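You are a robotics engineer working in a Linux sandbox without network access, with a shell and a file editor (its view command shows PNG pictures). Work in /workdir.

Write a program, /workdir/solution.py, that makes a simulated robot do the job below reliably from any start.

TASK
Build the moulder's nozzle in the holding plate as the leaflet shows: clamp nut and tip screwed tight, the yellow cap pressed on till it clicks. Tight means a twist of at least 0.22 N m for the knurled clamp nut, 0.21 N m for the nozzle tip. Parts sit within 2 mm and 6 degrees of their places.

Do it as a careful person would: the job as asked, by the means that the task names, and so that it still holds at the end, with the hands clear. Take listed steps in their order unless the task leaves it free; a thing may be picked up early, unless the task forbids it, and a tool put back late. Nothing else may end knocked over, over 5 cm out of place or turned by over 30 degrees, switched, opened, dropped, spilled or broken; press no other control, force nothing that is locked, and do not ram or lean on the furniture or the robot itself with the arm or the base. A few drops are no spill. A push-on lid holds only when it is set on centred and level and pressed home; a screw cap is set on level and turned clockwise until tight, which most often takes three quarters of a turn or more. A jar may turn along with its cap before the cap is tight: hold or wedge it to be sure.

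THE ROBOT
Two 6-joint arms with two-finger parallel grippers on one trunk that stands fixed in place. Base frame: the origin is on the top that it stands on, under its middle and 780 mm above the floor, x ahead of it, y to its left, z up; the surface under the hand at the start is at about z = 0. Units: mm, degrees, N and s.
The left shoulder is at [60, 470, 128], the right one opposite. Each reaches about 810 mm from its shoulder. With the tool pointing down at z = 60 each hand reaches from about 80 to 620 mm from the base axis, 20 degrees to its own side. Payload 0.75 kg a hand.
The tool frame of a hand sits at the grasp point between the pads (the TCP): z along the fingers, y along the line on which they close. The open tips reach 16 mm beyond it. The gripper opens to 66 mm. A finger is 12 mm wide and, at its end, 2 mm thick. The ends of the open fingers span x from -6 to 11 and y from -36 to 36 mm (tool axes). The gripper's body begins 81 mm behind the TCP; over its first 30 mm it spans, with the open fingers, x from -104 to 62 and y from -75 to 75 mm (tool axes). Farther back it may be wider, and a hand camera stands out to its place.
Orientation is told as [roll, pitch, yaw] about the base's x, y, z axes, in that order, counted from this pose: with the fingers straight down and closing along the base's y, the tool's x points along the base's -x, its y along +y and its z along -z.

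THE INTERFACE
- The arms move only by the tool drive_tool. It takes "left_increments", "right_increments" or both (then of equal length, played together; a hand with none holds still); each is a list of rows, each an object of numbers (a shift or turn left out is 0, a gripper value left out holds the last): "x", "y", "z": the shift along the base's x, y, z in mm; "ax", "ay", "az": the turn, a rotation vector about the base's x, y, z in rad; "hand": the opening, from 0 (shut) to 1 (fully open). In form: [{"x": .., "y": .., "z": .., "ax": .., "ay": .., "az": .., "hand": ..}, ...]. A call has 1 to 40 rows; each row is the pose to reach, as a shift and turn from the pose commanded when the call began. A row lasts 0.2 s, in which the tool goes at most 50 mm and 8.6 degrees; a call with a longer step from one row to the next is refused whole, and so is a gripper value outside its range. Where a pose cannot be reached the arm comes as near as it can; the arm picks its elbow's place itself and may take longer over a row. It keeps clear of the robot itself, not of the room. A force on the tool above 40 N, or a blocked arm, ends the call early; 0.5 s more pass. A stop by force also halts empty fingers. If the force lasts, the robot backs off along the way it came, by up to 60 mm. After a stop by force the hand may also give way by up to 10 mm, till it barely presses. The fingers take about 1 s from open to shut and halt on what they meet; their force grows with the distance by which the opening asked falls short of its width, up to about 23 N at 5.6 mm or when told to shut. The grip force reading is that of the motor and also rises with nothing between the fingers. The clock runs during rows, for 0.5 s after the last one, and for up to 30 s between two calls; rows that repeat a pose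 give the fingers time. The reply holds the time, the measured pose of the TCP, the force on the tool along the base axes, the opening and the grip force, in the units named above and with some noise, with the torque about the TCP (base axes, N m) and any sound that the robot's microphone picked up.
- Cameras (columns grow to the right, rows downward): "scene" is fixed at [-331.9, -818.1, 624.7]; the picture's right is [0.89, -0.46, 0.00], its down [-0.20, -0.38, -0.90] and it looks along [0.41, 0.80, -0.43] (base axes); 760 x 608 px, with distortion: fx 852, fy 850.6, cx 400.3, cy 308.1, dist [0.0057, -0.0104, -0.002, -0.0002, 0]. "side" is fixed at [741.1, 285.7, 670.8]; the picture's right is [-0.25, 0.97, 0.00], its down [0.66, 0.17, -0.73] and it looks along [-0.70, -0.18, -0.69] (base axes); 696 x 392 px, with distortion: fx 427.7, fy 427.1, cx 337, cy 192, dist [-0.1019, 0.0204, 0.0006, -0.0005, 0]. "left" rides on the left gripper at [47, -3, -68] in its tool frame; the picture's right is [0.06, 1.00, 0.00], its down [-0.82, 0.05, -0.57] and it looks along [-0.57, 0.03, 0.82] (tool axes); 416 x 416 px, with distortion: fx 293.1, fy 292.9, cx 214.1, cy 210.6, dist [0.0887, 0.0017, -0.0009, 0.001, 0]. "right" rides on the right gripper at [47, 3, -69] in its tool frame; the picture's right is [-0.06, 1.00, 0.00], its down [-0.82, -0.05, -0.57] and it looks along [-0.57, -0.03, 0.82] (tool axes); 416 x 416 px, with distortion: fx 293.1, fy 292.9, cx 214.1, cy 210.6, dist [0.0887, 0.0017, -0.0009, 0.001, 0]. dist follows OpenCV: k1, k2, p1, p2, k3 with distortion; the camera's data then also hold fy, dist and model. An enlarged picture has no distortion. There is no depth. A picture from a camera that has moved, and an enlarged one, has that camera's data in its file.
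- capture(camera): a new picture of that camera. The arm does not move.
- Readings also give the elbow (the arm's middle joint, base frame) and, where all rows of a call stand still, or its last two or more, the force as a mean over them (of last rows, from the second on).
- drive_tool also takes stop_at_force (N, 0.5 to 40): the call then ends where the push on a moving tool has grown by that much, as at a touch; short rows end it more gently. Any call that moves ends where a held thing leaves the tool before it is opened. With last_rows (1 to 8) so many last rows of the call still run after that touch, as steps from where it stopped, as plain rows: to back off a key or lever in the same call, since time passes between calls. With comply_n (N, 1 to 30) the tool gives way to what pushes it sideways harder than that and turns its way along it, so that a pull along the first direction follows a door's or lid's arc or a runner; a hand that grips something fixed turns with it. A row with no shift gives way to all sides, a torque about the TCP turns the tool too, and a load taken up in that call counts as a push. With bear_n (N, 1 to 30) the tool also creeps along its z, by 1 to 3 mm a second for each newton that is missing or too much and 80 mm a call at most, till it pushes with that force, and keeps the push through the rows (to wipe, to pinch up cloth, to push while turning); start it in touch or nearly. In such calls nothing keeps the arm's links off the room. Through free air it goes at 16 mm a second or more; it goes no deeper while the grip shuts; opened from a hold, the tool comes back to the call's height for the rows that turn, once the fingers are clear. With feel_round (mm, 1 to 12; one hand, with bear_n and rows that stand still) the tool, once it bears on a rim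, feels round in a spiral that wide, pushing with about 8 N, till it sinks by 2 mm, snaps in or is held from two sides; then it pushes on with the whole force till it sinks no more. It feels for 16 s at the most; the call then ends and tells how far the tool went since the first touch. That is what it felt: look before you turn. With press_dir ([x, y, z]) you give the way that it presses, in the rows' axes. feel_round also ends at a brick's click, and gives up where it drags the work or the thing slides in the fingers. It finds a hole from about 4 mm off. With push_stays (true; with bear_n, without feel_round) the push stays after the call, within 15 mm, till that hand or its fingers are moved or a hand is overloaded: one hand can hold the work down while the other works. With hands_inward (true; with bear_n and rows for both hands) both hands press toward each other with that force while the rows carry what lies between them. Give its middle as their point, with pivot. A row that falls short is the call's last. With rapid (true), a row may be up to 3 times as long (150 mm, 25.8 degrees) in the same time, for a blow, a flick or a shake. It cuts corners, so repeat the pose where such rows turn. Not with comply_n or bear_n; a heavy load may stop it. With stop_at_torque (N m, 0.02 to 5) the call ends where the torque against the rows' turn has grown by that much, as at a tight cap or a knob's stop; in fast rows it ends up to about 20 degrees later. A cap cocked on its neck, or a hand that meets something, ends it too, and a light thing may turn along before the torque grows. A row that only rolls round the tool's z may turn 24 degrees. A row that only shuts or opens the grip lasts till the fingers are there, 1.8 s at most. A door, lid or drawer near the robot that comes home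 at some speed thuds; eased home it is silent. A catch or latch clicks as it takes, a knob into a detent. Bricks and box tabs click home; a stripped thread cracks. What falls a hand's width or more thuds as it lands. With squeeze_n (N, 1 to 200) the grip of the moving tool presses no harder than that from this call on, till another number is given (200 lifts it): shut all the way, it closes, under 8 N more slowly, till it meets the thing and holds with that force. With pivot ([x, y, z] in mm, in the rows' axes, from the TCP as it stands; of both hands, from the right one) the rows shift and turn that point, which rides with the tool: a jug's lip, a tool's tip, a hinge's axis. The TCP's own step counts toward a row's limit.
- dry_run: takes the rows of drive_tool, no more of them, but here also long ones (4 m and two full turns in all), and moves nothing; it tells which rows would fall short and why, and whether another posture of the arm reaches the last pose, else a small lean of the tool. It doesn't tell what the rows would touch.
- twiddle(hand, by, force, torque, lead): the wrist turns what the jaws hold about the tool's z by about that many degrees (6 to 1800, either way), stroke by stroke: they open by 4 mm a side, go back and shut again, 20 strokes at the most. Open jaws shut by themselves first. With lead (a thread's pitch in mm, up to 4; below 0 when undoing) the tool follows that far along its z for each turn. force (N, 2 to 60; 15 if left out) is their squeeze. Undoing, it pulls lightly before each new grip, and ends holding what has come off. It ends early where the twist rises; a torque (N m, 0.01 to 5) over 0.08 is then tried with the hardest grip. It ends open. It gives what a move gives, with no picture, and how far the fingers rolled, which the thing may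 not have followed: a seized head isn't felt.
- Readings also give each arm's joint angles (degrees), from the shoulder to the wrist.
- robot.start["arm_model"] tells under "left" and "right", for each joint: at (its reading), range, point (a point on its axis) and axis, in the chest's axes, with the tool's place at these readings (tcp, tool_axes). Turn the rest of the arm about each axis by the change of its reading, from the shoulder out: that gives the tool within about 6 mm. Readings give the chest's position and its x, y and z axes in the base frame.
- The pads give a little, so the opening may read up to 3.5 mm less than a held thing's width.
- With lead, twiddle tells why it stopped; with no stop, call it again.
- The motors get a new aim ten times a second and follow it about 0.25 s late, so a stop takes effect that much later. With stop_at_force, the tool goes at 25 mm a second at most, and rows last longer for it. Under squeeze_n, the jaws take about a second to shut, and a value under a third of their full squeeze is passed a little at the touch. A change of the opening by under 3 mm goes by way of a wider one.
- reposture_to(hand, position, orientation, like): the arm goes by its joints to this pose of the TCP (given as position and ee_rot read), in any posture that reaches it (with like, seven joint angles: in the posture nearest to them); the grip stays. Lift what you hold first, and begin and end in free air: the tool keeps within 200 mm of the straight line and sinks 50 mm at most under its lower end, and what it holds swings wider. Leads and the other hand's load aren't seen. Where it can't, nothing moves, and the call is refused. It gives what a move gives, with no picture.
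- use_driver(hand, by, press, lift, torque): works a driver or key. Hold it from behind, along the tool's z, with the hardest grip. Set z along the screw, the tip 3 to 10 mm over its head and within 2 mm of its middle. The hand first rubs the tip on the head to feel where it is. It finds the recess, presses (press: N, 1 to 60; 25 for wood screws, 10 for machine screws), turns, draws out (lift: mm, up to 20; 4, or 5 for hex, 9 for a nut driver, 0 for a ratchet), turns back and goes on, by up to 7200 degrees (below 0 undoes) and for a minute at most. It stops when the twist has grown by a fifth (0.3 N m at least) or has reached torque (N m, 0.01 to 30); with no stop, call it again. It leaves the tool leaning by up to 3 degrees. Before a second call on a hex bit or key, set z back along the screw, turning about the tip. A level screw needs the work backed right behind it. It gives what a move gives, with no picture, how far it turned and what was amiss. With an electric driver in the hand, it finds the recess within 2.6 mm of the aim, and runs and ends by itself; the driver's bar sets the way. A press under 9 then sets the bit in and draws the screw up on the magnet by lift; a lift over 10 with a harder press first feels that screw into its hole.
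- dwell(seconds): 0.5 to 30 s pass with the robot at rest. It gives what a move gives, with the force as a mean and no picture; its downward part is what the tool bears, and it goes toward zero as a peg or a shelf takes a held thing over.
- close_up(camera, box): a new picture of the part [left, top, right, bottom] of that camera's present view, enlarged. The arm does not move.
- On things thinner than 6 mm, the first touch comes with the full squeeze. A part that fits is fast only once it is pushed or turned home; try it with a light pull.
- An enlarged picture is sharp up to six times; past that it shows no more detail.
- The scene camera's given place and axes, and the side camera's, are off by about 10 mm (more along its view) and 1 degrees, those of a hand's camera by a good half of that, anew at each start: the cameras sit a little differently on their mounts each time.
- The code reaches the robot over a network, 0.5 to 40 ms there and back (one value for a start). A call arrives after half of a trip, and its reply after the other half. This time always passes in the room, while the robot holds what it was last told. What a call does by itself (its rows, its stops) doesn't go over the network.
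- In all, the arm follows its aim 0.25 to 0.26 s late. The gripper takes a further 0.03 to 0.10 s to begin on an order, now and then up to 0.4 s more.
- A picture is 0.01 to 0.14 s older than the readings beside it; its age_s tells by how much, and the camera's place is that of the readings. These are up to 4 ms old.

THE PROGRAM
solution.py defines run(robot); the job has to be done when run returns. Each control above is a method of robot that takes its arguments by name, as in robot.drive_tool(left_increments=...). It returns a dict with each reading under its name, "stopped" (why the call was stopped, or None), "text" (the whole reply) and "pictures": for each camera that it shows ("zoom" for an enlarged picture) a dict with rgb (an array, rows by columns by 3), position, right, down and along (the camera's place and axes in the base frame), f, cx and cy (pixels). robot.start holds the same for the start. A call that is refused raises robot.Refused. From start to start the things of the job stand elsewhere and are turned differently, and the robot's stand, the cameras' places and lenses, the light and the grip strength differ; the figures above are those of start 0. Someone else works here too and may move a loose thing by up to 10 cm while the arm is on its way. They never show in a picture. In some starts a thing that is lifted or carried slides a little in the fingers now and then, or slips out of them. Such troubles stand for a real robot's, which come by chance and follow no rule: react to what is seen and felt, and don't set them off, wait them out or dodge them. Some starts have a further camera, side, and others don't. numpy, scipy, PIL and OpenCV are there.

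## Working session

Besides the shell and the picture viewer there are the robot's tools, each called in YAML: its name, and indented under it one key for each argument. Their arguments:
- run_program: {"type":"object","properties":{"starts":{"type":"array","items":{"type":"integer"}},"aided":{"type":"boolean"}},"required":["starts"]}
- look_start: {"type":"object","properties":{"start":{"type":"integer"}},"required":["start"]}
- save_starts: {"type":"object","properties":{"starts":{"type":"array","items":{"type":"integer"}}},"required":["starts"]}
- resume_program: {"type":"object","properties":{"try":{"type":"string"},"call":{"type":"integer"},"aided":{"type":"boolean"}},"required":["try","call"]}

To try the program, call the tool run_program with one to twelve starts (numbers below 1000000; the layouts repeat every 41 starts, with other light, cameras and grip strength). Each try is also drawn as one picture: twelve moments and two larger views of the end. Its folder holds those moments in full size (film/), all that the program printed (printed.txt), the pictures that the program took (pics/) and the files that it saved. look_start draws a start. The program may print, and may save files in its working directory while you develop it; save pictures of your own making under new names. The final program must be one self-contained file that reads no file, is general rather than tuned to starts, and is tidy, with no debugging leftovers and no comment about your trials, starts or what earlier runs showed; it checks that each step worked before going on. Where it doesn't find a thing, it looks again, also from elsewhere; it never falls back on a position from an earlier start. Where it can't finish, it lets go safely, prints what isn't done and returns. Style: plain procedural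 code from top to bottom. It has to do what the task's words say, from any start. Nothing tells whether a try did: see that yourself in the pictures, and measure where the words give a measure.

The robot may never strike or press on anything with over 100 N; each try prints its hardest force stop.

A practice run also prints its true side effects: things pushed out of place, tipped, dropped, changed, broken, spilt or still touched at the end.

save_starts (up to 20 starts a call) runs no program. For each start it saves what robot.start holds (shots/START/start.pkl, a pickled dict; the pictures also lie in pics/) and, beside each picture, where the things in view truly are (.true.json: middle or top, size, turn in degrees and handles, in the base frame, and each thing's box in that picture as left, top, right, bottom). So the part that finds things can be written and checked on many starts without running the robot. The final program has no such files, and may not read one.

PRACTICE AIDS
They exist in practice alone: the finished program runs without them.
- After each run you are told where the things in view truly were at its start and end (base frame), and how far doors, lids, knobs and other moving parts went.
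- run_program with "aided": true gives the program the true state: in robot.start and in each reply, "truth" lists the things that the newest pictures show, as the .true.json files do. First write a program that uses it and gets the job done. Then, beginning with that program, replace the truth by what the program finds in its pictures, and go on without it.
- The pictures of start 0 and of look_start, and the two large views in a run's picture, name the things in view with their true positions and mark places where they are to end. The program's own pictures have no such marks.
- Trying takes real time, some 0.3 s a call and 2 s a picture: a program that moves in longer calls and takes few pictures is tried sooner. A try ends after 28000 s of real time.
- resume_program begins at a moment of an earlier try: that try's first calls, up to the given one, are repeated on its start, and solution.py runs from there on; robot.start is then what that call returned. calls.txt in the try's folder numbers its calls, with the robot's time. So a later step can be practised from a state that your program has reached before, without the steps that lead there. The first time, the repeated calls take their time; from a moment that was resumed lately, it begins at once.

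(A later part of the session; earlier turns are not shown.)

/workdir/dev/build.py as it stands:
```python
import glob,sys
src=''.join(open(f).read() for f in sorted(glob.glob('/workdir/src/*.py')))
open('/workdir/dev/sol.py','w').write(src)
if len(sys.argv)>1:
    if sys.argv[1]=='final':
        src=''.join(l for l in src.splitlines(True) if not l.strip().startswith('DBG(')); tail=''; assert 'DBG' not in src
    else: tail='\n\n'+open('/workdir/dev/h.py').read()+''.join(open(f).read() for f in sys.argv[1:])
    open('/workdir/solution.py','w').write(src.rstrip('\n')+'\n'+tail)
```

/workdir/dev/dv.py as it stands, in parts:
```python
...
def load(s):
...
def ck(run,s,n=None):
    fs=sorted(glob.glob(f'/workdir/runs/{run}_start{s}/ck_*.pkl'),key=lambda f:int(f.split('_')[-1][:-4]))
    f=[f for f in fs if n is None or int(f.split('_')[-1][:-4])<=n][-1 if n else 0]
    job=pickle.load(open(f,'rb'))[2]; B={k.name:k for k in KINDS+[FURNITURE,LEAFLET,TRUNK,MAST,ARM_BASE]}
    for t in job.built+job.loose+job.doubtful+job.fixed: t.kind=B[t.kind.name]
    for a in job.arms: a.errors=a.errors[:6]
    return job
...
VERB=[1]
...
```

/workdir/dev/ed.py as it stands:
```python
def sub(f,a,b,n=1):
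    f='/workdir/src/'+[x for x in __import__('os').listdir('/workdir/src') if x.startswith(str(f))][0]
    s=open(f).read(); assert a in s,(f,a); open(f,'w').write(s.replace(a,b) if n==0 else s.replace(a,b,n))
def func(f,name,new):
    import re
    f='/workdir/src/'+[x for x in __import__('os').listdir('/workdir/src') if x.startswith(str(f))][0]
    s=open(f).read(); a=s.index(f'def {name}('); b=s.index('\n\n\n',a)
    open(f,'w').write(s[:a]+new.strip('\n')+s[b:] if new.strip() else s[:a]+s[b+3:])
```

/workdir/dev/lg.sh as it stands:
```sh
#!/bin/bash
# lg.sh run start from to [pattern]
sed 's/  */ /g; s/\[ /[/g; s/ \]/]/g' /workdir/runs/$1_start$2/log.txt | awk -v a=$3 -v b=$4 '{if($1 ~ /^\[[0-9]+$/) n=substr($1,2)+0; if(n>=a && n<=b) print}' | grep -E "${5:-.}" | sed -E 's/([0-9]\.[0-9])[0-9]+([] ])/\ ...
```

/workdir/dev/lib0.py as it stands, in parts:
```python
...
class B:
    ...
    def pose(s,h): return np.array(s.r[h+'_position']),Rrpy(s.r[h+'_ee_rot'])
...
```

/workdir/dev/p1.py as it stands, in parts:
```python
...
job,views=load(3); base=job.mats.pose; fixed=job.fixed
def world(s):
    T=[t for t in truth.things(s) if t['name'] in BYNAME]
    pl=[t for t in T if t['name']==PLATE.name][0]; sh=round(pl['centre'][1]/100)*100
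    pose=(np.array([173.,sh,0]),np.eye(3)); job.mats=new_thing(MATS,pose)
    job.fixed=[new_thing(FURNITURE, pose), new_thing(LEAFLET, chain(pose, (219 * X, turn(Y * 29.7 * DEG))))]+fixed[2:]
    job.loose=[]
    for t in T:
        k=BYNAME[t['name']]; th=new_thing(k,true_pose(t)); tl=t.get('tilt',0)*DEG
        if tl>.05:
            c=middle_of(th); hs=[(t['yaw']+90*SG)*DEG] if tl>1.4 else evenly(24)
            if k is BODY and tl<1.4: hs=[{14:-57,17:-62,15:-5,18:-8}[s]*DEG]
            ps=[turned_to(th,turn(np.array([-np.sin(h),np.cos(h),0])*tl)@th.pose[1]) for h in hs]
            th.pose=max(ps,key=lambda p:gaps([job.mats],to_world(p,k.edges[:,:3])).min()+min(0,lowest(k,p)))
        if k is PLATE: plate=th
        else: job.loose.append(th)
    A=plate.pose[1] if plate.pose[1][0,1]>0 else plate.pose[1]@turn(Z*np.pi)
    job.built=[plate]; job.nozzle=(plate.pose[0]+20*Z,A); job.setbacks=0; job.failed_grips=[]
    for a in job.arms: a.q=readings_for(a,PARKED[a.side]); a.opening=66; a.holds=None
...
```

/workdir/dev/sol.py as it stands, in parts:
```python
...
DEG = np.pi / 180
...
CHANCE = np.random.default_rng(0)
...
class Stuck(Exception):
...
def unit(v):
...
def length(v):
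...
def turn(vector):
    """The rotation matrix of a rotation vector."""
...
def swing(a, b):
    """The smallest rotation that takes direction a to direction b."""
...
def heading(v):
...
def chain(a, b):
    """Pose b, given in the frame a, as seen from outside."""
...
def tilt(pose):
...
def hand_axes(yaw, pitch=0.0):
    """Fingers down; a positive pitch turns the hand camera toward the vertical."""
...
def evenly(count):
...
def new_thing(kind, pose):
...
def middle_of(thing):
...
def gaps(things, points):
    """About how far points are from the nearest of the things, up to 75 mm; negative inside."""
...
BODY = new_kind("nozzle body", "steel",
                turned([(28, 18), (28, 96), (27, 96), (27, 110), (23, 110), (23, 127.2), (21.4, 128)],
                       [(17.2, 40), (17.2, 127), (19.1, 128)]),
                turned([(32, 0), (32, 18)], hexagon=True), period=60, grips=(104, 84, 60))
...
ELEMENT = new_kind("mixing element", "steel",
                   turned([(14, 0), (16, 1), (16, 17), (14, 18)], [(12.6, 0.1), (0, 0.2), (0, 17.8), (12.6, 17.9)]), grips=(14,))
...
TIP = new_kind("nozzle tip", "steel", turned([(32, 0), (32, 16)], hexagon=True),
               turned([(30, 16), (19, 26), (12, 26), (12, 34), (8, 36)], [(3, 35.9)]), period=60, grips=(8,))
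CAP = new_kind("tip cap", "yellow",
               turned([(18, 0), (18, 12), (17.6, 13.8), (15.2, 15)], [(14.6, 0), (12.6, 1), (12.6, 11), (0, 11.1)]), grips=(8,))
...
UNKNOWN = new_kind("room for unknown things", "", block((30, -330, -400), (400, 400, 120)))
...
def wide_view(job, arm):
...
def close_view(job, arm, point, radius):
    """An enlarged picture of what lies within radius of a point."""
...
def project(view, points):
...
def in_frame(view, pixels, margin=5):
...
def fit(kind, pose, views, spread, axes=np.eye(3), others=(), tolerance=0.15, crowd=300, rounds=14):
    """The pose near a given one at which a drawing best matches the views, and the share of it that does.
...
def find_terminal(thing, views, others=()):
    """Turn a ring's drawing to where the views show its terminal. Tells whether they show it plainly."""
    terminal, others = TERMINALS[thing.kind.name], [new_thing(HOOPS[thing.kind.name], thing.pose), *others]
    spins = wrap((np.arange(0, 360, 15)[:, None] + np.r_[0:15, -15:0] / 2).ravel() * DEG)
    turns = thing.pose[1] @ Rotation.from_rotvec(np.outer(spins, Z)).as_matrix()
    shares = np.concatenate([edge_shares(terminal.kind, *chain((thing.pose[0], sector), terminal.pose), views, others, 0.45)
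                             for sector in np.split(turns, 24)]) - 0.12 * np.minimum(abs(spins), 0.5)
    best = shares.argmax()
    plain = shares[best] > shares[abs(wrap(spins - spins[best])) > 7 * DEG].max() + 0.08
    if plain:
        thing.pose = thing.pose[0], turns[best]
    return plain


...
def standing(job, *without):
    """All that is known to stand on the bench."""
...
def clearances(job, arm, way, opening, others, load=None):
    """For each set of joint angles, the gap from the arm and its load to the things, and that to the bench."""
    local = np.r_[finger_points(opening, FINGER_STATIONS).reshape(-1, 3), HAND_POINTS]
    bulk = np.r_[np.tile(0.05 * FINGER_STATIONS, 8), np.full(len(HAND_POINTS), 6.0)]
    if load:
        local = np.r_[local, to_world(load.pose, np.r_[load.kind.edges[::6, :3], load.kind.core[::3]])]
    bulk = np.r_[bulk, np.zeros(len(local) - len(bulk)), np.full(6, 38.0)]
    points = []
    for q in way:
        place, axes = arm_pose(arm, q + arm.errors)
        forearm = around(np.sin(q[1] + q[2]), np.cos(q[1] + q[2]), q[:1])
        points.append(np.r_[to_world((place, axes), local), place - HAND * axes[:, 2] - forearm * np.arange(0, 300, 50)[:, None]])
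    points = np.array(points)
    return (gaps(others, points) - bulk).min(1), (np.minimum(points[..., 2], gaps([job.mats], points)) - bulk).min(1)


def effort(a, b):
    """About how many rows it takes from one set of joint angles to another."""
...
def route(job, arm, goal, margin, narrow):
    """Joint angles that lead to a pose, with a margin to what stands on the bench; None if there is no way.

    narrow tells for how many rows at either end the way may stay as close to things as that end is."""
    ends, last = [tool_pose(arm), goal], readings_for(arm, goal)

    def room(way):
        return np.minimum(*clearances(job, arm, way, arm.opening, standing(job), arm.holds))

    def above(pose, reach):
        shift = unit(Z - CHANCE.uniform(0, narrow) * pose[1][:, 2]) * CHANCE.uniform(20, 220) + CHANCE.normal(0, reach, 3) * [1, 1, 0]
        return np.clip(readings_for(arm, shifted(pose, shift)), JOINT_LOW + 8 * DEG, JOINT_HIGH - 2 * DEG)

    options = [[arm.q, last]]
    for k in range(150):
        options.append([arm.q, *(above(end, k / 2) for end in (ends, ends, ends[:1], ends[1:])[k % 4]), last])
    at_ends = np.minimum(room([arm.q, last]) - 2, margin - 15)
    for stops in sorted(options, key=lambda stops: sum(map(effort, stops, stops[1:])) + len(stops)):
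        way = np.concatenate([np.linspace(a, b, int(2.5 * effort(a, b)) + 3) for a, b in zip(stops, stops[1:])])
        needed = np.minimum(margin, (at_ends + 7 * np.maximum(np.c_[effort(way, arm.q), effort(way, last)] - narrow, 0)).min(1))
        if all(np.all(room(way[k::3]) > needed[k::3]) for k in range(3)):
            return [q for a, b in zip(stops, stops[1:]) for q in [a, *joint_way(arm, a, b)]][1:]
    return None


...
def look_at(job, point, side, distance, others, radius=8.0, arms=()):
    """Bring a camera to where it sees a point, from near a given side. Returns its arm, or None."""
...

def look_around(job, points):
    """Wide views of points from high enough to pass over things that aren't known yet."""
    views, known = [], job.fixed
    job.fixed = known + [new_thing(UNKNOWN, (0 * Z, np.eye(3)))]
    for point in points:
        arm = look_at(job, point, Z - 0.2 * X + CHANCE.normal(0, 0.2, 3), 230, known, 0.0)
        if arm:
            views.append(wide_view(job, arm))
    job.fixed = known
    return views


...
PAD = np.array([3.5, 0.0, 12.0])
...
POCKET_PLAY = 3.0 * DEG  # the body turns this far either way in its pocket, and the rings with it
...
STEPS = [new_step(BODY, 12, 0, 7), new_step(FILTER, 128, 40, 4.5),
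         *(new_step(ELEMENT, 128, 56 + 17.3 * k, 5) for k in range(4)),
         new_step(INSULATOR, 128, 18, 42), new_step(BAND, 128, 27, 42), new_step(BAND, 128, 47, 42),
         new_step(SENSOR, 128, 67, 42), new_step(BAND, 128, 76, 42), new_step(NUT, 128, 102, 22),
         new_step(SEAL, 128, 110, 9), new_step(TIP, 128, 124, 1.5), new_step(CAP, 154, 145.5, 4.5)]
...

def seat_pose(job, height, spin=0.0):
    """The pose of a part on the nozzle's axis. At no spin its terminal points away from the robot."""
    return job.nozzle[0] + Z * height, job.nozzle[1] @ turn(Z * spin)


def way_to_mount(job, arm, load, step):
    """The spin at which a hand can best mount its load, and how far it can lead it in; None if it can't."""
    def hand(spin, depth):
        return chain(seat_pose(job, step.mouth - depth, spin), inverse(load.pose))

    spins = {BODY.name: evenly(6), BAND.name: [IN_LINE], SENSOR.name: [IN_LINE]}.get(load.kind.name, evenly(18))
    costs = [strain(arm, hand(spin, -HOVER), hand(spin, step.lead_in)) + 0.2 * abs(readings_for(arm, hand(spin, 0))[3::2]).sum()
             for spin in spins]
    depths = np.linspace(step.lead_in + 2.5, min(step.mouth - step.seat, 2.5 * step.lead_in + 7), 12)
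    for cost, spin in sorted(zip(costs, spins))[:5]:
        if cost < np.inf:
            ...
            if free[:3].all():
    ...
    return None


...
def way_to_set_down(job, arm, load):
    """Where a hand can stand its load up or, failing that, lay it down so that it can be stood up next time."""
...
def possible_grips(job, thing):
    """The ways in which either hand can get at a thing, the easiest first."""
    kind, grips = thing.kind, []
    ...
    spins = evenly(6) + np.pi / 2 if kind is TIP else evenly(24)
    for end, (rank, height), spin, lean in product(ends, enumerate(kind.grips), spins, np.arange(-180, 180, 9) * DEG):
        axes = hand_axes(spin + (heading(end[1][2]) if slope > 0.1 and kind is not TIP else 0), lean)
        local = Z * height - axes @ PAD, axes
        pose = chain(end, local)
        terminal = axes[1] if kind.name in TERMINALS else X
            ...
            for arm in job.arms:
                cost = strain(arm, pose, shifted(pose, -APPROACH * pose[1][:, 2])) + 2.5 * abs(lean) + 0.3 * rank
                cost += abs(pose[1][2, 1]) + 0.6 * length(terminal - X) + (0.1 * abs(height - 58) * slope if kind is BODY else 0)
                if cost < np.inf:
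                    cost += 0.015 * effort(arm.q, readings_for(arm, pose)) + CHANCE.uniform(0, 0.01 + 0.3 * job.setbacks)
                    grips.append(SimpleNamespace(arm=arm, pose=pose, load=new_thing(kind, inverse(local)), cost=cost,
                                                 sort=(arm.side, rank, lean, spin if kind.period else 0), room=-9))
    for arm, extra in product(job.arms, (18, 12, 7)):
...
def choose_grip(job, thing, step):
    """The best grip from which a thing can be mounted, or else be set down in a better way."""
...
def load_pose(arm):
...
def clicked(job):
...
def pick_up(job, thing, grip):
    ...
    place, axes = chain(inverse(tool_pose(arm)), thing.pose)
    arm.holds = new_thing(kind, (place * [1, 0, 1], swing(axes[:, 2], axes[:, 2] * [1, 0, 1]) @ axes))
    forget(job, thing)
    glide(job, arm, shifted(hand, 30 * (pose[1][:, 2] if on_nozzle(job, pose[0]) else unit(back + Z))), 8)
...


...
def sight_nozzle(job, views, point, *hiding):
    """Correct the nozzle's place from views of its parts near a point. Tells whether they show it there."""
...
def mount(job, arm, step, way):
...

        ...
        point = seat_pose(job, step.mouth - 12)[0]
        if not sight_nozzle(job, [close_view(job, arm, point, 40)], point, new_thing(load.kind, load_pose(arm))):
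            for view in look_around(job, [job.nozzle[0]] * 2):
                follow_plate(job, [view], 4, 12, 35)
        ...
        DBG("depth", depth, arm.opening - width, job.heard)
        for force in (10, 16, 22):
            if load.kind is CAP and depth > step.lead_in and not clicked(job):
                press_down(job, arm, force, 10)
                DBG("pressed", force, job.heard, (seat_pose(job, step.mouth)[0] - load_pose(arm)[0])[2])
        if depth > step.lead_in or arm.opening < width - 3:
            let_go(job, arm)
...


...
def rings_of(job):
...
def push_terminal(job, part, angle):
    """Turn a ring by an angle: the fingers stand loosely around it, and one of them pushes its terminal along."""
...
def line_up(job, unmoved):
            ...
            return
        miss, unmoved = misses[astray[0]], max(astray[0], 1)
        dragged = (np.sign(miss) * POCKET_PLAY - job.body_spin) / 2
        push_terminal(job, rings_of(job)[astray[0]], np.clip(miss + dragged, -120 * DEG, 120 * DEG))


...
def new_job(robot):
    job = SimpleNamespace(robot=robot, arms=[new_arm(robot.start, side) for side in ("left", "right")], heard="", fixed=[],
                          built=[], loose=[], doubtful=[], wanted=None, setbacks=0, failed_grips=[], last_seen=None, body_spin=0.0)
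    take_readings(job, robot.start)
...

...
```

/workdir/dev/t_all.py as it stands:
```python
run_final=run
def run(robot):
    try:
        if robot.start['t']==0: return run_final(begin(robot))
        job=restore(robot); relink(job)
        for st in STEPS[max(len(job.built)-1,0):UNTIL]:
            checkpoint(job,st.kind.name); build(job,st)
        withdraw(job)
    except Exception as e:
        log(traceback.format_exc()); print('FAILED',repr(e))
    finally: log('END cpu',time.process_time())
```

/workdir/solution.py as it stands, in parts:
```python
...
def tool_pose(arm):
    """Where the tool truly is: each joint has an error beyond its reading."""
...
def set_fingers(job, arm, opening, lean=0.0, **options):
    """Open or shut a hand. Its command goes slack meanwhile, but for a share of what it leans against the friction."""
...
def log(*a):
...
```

```bash
cd /workdir/dev; python3 - <<'E'
from ed import *
sub('50','gaps([job.mats], points)','gaps([job.mats, *job.unknown], points)')
sub('50','''        return np.minimum(*clearances(job, arm, way, arm.opening, standing(job), arm.holds))''','''        return np.array(clearances(job, arm, way, arm.opening, standing(job), arm.holds))''')
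sub('50','''        needed = np.minimum(margin, (at_ends + 7 * np.maximum(np.c_[effort(way, arm.q), effort(way, last)] - narrow, 0)).min(1))
        if all(np.all(room(way[k::3]) > needed[k::3]) for k in range(3)):''','''        from_ends = np.maximum(np.c_[effort(way, arm.q), effort(way, last)] - narrow, 0)
        needed = np.minimum(margin, (at_ends[:, None] + 7 * from_ends).min(2))
        if all(np.all(room(way[k::3]) > needed[:, k::3]) for k in range(3)):''')
func('55','look_around','''def look_around(job, points):
    """Wide views of points from high enough to pass over things that aren't known yet."""
    views, job.unknown = [], [new_thing(UNKNOWN, (0 * Z, np.eye(3)))]
    for point in points:
        arm = look_at(job, point, Z - 0.2 * X + CHANCE.normal(0, 0.2, 3), 230, job.fixed, 0.0)
        if arm:
            views.append(wide_view(job, arm))
    job.unknown = []
    return views
''')
sub('80','''fixed=[],
                          built=[], loose=[], doubtful=[], wanted=None, setbacks=0, failed_grips=[], last_seen=None, body_spin=0.0)''','''
                          fixed=[], built=[], loose=[], doubtful=[], unknown=[], wanted=None, last_seen=None,
                          setbacks=0, failed_grips=[], body_spin=0.0)''')
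sub('80','heard="", \n','heard="",\n')
sub('80','''        miss, unmoved = misses[astray[0]], max(astray[0], 1)
        dragged = (np.sign(miss) * POCKET_PLAY - job.body_spin) / 2
        push_terminal(job, rings_of(job)[astray[0]], np.clip(miss + dragged, -120 * DEG, 120 * DEG))''','''        unmoved = astray[0]
        push_terminal(job, rings_of(job)[unmoved], np.clip(misses[unmoved], -120 * DEG, 120 * DEG))''')
sub('25','''        thing.pose = thing.pose[0], turns[best]
''','''        axes = fit(thing.kind, (thing.pose[0], turns[best]), views, (0.8, 0.8, 0.5, 0, 0, 2.5), turns[best], others[1:])[0][1]
        thing.pose = thing.pose[0], axes
''')
sub('70','''        if not sight_nozzle(job, [close_view(job, arm, point, 40)], point, new_thing(load.kind, load_pose(arm))):
''','''        view = close_view(job, arm, point, 40)
        if in_frame(view, project(view, point)) and not sight_nozzle(job, [view], point, new_thing(load.kind, load_pose(arm))):
''')
sub('70','''        for force in (10, 16, 22):
            if load.kind is CAP and depth > step.lead_in and not clicked(job):''','''        well_on = step.lead_in < depth < step.mouth - step.seat + 7
        for force in (10, 16, 22):
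            if load.kind is CAP and well_on and not clicked(job):''')
sub('70','if depth > step.lead_in or arm.opening','if well_on or arm.opening')
E
python3 build.py; sed -n '/^def in_frame/,/^def /p' ../src/2*.py; sed -i 's/job.setbacks=0; job.failed_grips=\[\]/job.setbacks=0; job.failed_grips=[]; job.unknown=[]/' p1.py;  sed -i 's/^    for a in job.arms: a.errors=a.errors\[:6\]/&; job.unknown=[]/' dv.py
cat > g5.py <<'E'
from dv import *
job=ck('029',69,300); job.loose=[t for t in job.loose if t.kind is not CAP]
th=new_thing(CAP,(np.array([244.6,-45.4,9]),swing(Z,unit(np.array([7.2,4.4,0]))))); job.loose.append(th); job.wanted=th
G=possible_grips(job,th); print(len(G))
for g in G[:6]: print(g.arm.side,g.room,g.cost,180-tilt(g.load.pose)/DEG,way_to_set_down(job,g.arm,g.load) is not None)
print([ (t.kind.name,middle_of(t).round()) for t in job.loose if length(middle_of(t)-th.pose[0])<100])
E
python3 g5.py; cd ..;  dev/lg.sh 029 69 366 420 "inspect" | head -12
```

```text
def in_frame(view, pixels, margin=5):
    return np.all((pixels > margin) & (pixels < np.array(view.rgb.shape[1::-1]) - 1 - margin), -1)


# ---------------------------------------------------------------- fitting drawings to pictures

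DIRECTIONS = 12


def past(view, clouds):
27
left 2.41462373045065 8.245903033446595 116.99999999994161 True
left 2.062968130606241 8.268134798016327 107.99999999996277 True
right 2.414623730450593 8.515647478045432 116.99999999994161 True
right 2.2714814489338764 8.52093442945773 116.99999999994161 True
right 2.062968130606241 8.585627677141963 107.99999999996277 True
right 2.1809803174258064 8.616572333572636 116.99999999994161 True
[('melt filter', array([175., -39.,   9.])), ('tip cap', array([251., -41.,   9.]))]
[408 989s] inspect tip cap 0.57 [251.26 -41.7 8.1] 91.48
[412 998s] inspect tip cap 0.56 [251.21 -42.0 8.7] 90.69
[417 1018s] inspect tip cap 0.54 [250.91 -41.6 9.0] 90.44
```

```bash
cd /workdir/dev; python3 - <<'E'
from ed import *
sub('60','''    for end, (rank, height), spin, lean in product(ends, enumerate(kind.grips), spins, np.arange(-180, 180, 9) * DEG):
        axes = hand_axes(spin + (heading(end[1][2]) if slope > 0.1 and kind is not TIP else 0), lean)
        local = Z * height - axes @ PAD, axes
''','''    slants = [(lean, 0) for lean in range(-180, 180, 9)] + [(90, -90), (90, 90)] * int(kind.radius < 10 and slope > 0.7)
    for end, (rank, height), spin, (lean, crosswise) in product(ends, enumerate(kind.grips), spins, np.array(slants) * DEG):
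        axes = hand_axes(spin + (heading(end[1][2]) if slope > 0.1 and kind is not TIP else 0), lean) @ turn(Z * crosswise)
        local = (kind.middle if crosswise else Z * height) - axes @ PAD, axes
''')
sub('60','+ 2.5 * abs(lean) + 0.3 * rank\n','+ 2.5 * abs(lean) + 3 * abs(crosswise)\n')
sub('60','cost += 0.015 * effort(arm.q','cost += 0.3 * rank + 0.015 * effort(arm.q')
sub('60','sort=(arm.side, rank, lean, spin','sort=(arm.side, rank, lean, crosswise, spin')
sub('60','''"""The ways in which either hand can get at a thing, the easiest first."""''','''"""The ways in which either hand can get at a thing, the easiest first. A small one that lies may be taken by its ends."""''')
sub('60','''def seat_pose(''','''def by_its_ends(load):
    return abs(load.pose[1][1, 2]) > 0.7


def seat_pose(''')
sub('60','''    spins = {BODY.name: evenly(6)''','''    if by_its_ends(load):
        return None
    spins = {BODY.name: evenly(6)''')
sub('70','''    arm.holds = new_thing(kind, (place * [1, 0, 1], swing(axes[:, 2], axes[:, 2] * [1, 0, 1]) @ axes))
''','''    centred = place * [1, 0, 1], swing(axes[:, 2], axes[:, 2] * [1, 0, 1]) @ axes
    arm.holds = new_thing(kind, (place, axes) if by_its_ends(grip.load) else centred)
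''')
E
python3 build.py; sed -n '/^def swing/,/^def /p;/^def unit/,/^def /p' ../src/10*; cat > p3.py <<'E'
from p1 import *
import p1; p1.SG=1
VERB[0]=0
rng=np.random.default_rng(2)
for kind in (CAP,ELEMENT):
  o=[]
  for s in (3,11,24,8,27,5,1,10):
    world(s)
    for st in STEPS:
        c=[t for t in job.loose if t.kind is st.kind]
        if c: job.loose=[t for t in job.loose if t is not c[0]]
        if st.kind is kind: break
        job.built.append(new_thing(st.kind,seat_pose(job,st.seat)))
    r=kind.radius; k=rng.integers(4); u=rng.uniform(-45,45)
    m,a=[((u,-55-r,r),X),((70+r,u,r),Y),((-70-r,u,r),Y),((-26.3-r,u/6,20+r),Y)][k]
    A=swing(Z,a); th=new_thing(kind,chain(job.built[0].pose,(np.array(m)-A@kind.middle,A)))
    job.wanted=th; job.loose.append(th); g=choose_grip(job,th,st)
    o.append(f'{k}:NONE' if not g else f'{k}:{g.arm.side[0]}{by_its_ends(g.load)*"E"},r{g.room:.0f}>{tilt(g.way.pose)/DEG if hasattr(g.way,"hand") else -1:.0f}')
  print(kind.name,*o,flush=True)
E
(timeout 500 python3 p1.py 1 6 7 14 15 17 18 30 16 11 > /tmp/a.txt 2>&1 &) ; timeout 300 python3 p3.py; timeout 200 python3 p1.py 1 0 13 21 28; cat /tmp/a.txt
```

```text
def unit(v):
    return v / (np.linalg.norm(v, axis=-1, keepdims=True) + 1e-12)


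def length(v):
def swing(a, b):
    """The smallest rotation that takes direction a to direction b."""
    return turn(unit(np.cross(a, b) + 1e-9 * X) * angle_between(a, b))


def wrap(angle, period=2 * np.pi):
0 bod@91:r45,r8 [ban@14 R1 2s] t-151 t-15 t-0 t-0 cap:l18,r9 20s
13 ele@90:r45,r5 t-16 t-165 t-45 t-165 16s
21 bod:r0,r9,set0 ele@90:r45,r5 ele:r27,r9 t30 t-0 t-0 t-0 cap:l27,r9 14s
28 bod@91:l72,r9 ele@90:r45,r-2 t-0 t-15 t-15 t-15 cap:r18,r9 16s
6 ele@90:r45,r5 ele@90:r45,r9 ele:r27,r9 t-0 t-0 t-0 t-0 tip@21:l18,r8 17s
7 ele@90:r36,r9 ele@90:r54,r4 t-0 t-0 t-0 t-0 cap:r18,r9 18s
14 bod@71:r63,r3 t-0 t-0 t-0 t-0 cap:r0,r1 19sTraceback (most recent call last):
  File "/workdir/dev/p3.py", line 18, in <module>
    o.append(f'{k}:NONE' if not g else f'{k}:{g.arm.side[0]}{by_its_ends(g.load)*"E"},r{g.room:.0f}>{tilt(g.way.pose)/DEG if hasattr(g.way,"hand") else -1:.0f}')
                                                             ~~~~~~~~~~~~~~~~~~~^~~~
TypeError: can't multiply sequence by non-int of type 'numpy.bool'
```

```bash
cd /workdir/dev; sed -i 's/by_its_ends(g.load)\*"E"/int(by_its_ends(g.load))*"E"/' p3.py; timeout 300 python3 p3.py; sleep 45; tail -n +4 /tmp/a.txt
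```

```text
tip cap 3:NONE 1:rE,r3>90 1:rE,r3>102 0:NONE 3:lE,r2>90 0:lE,r2>102 0:lE,r2>90 2:lE,r3>90
mixing element 2:lE,r-3>90 1:rE,r2>90 0:lE,r1>90 2:rE,r2>90 1:rE,r2>90 1:rE,r2>90 2:lE,r2>90 2:lE,r2>90
15 bod@12:r27,r7 t-0 t-0 t-0 t-0 18s
17 [bod@73 R1 2s] bod@73:r81,r0 ele:r27,r9 t-0 t-0 t15 t-0 15s
18 [bod@37 R1 2s] bod@37:r63,r8 t31 ban:l18,r9 t-0 t-0 t-0 15s
30 fil@90:r54,r7,set0 ele:r27,r9 ele@90:r54,r8 t-45 t-15 t-15 t-15 13s
16 t-0 t-0 t-0 t-0 tip@19:r45,r6 cap@89:r45,r9 14s
```

```bash
cd /workdir/dev; cat > t_inj2.py <<'E'
import os as _os
_start = int(_os.getcwd().split('start')[-1])
_rng = np.random.default_rng(_start)
UNTIL = 99
_drops = set(_rng.choice(15, 2, replace=False).tolist())
_state = {'armed': False, 'ends': _start % 2 == 0}
_follow, _build, _possible = follow, build, possible_grips
def follow(job, ways, touching=False):
    arm, way = ways[0]
    if _state['armed'] and arm.holds and len(way) > 9:
        _state['armed'] = False
        _follow(job, [(arm, way[:max(1, int(_rng.uniform(0.1, 0.95) * len(way)))])])
        log('INJECT drop', tool_pose(arm)[0])
        set_fingers(job, arm, arm.opening + 10)
        set_fingers(job, arm, 0)
    return _follow(job, ways, touching)
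def possible_grips(job, thing):
    grips = _possible(job, thing)
    ends = [g for g in grips if by_its_ends(g.load) and g.room > 1]
    if _state['ends'] and ends:
        _state['ends'] = False
        log('INJECT ends')
        return ends
    return grips
def build(job, step):
    _state['armed'] = len(job.built) - (len(job.built) > 0) in _drops
    _build(job, step)
E
cd ..; python3 dev/build.py dev/t_all.py dev/t_inj2.py; python3 dev/names.py solution.py | grep -v unused; python3 -c "
import numpy as np
for s in (54,57,58,60,62,70,74,75,78,84,86,88): print(s,s%41,np.random.default_rng(s).choice(15,2,replace=False))"
```

```text
54 13 [3 4]
57 16 [ 0 10]
58 17 [7 4]
60 19 [4 2]
62 21 [6 9]
70 29 [5 9]
74 33 [13  2]
75 34 [3 9]
78 37 [ 6 10]
84 2 [10  9]
86 4 [ 9 13]
88 6 [7 3]
```

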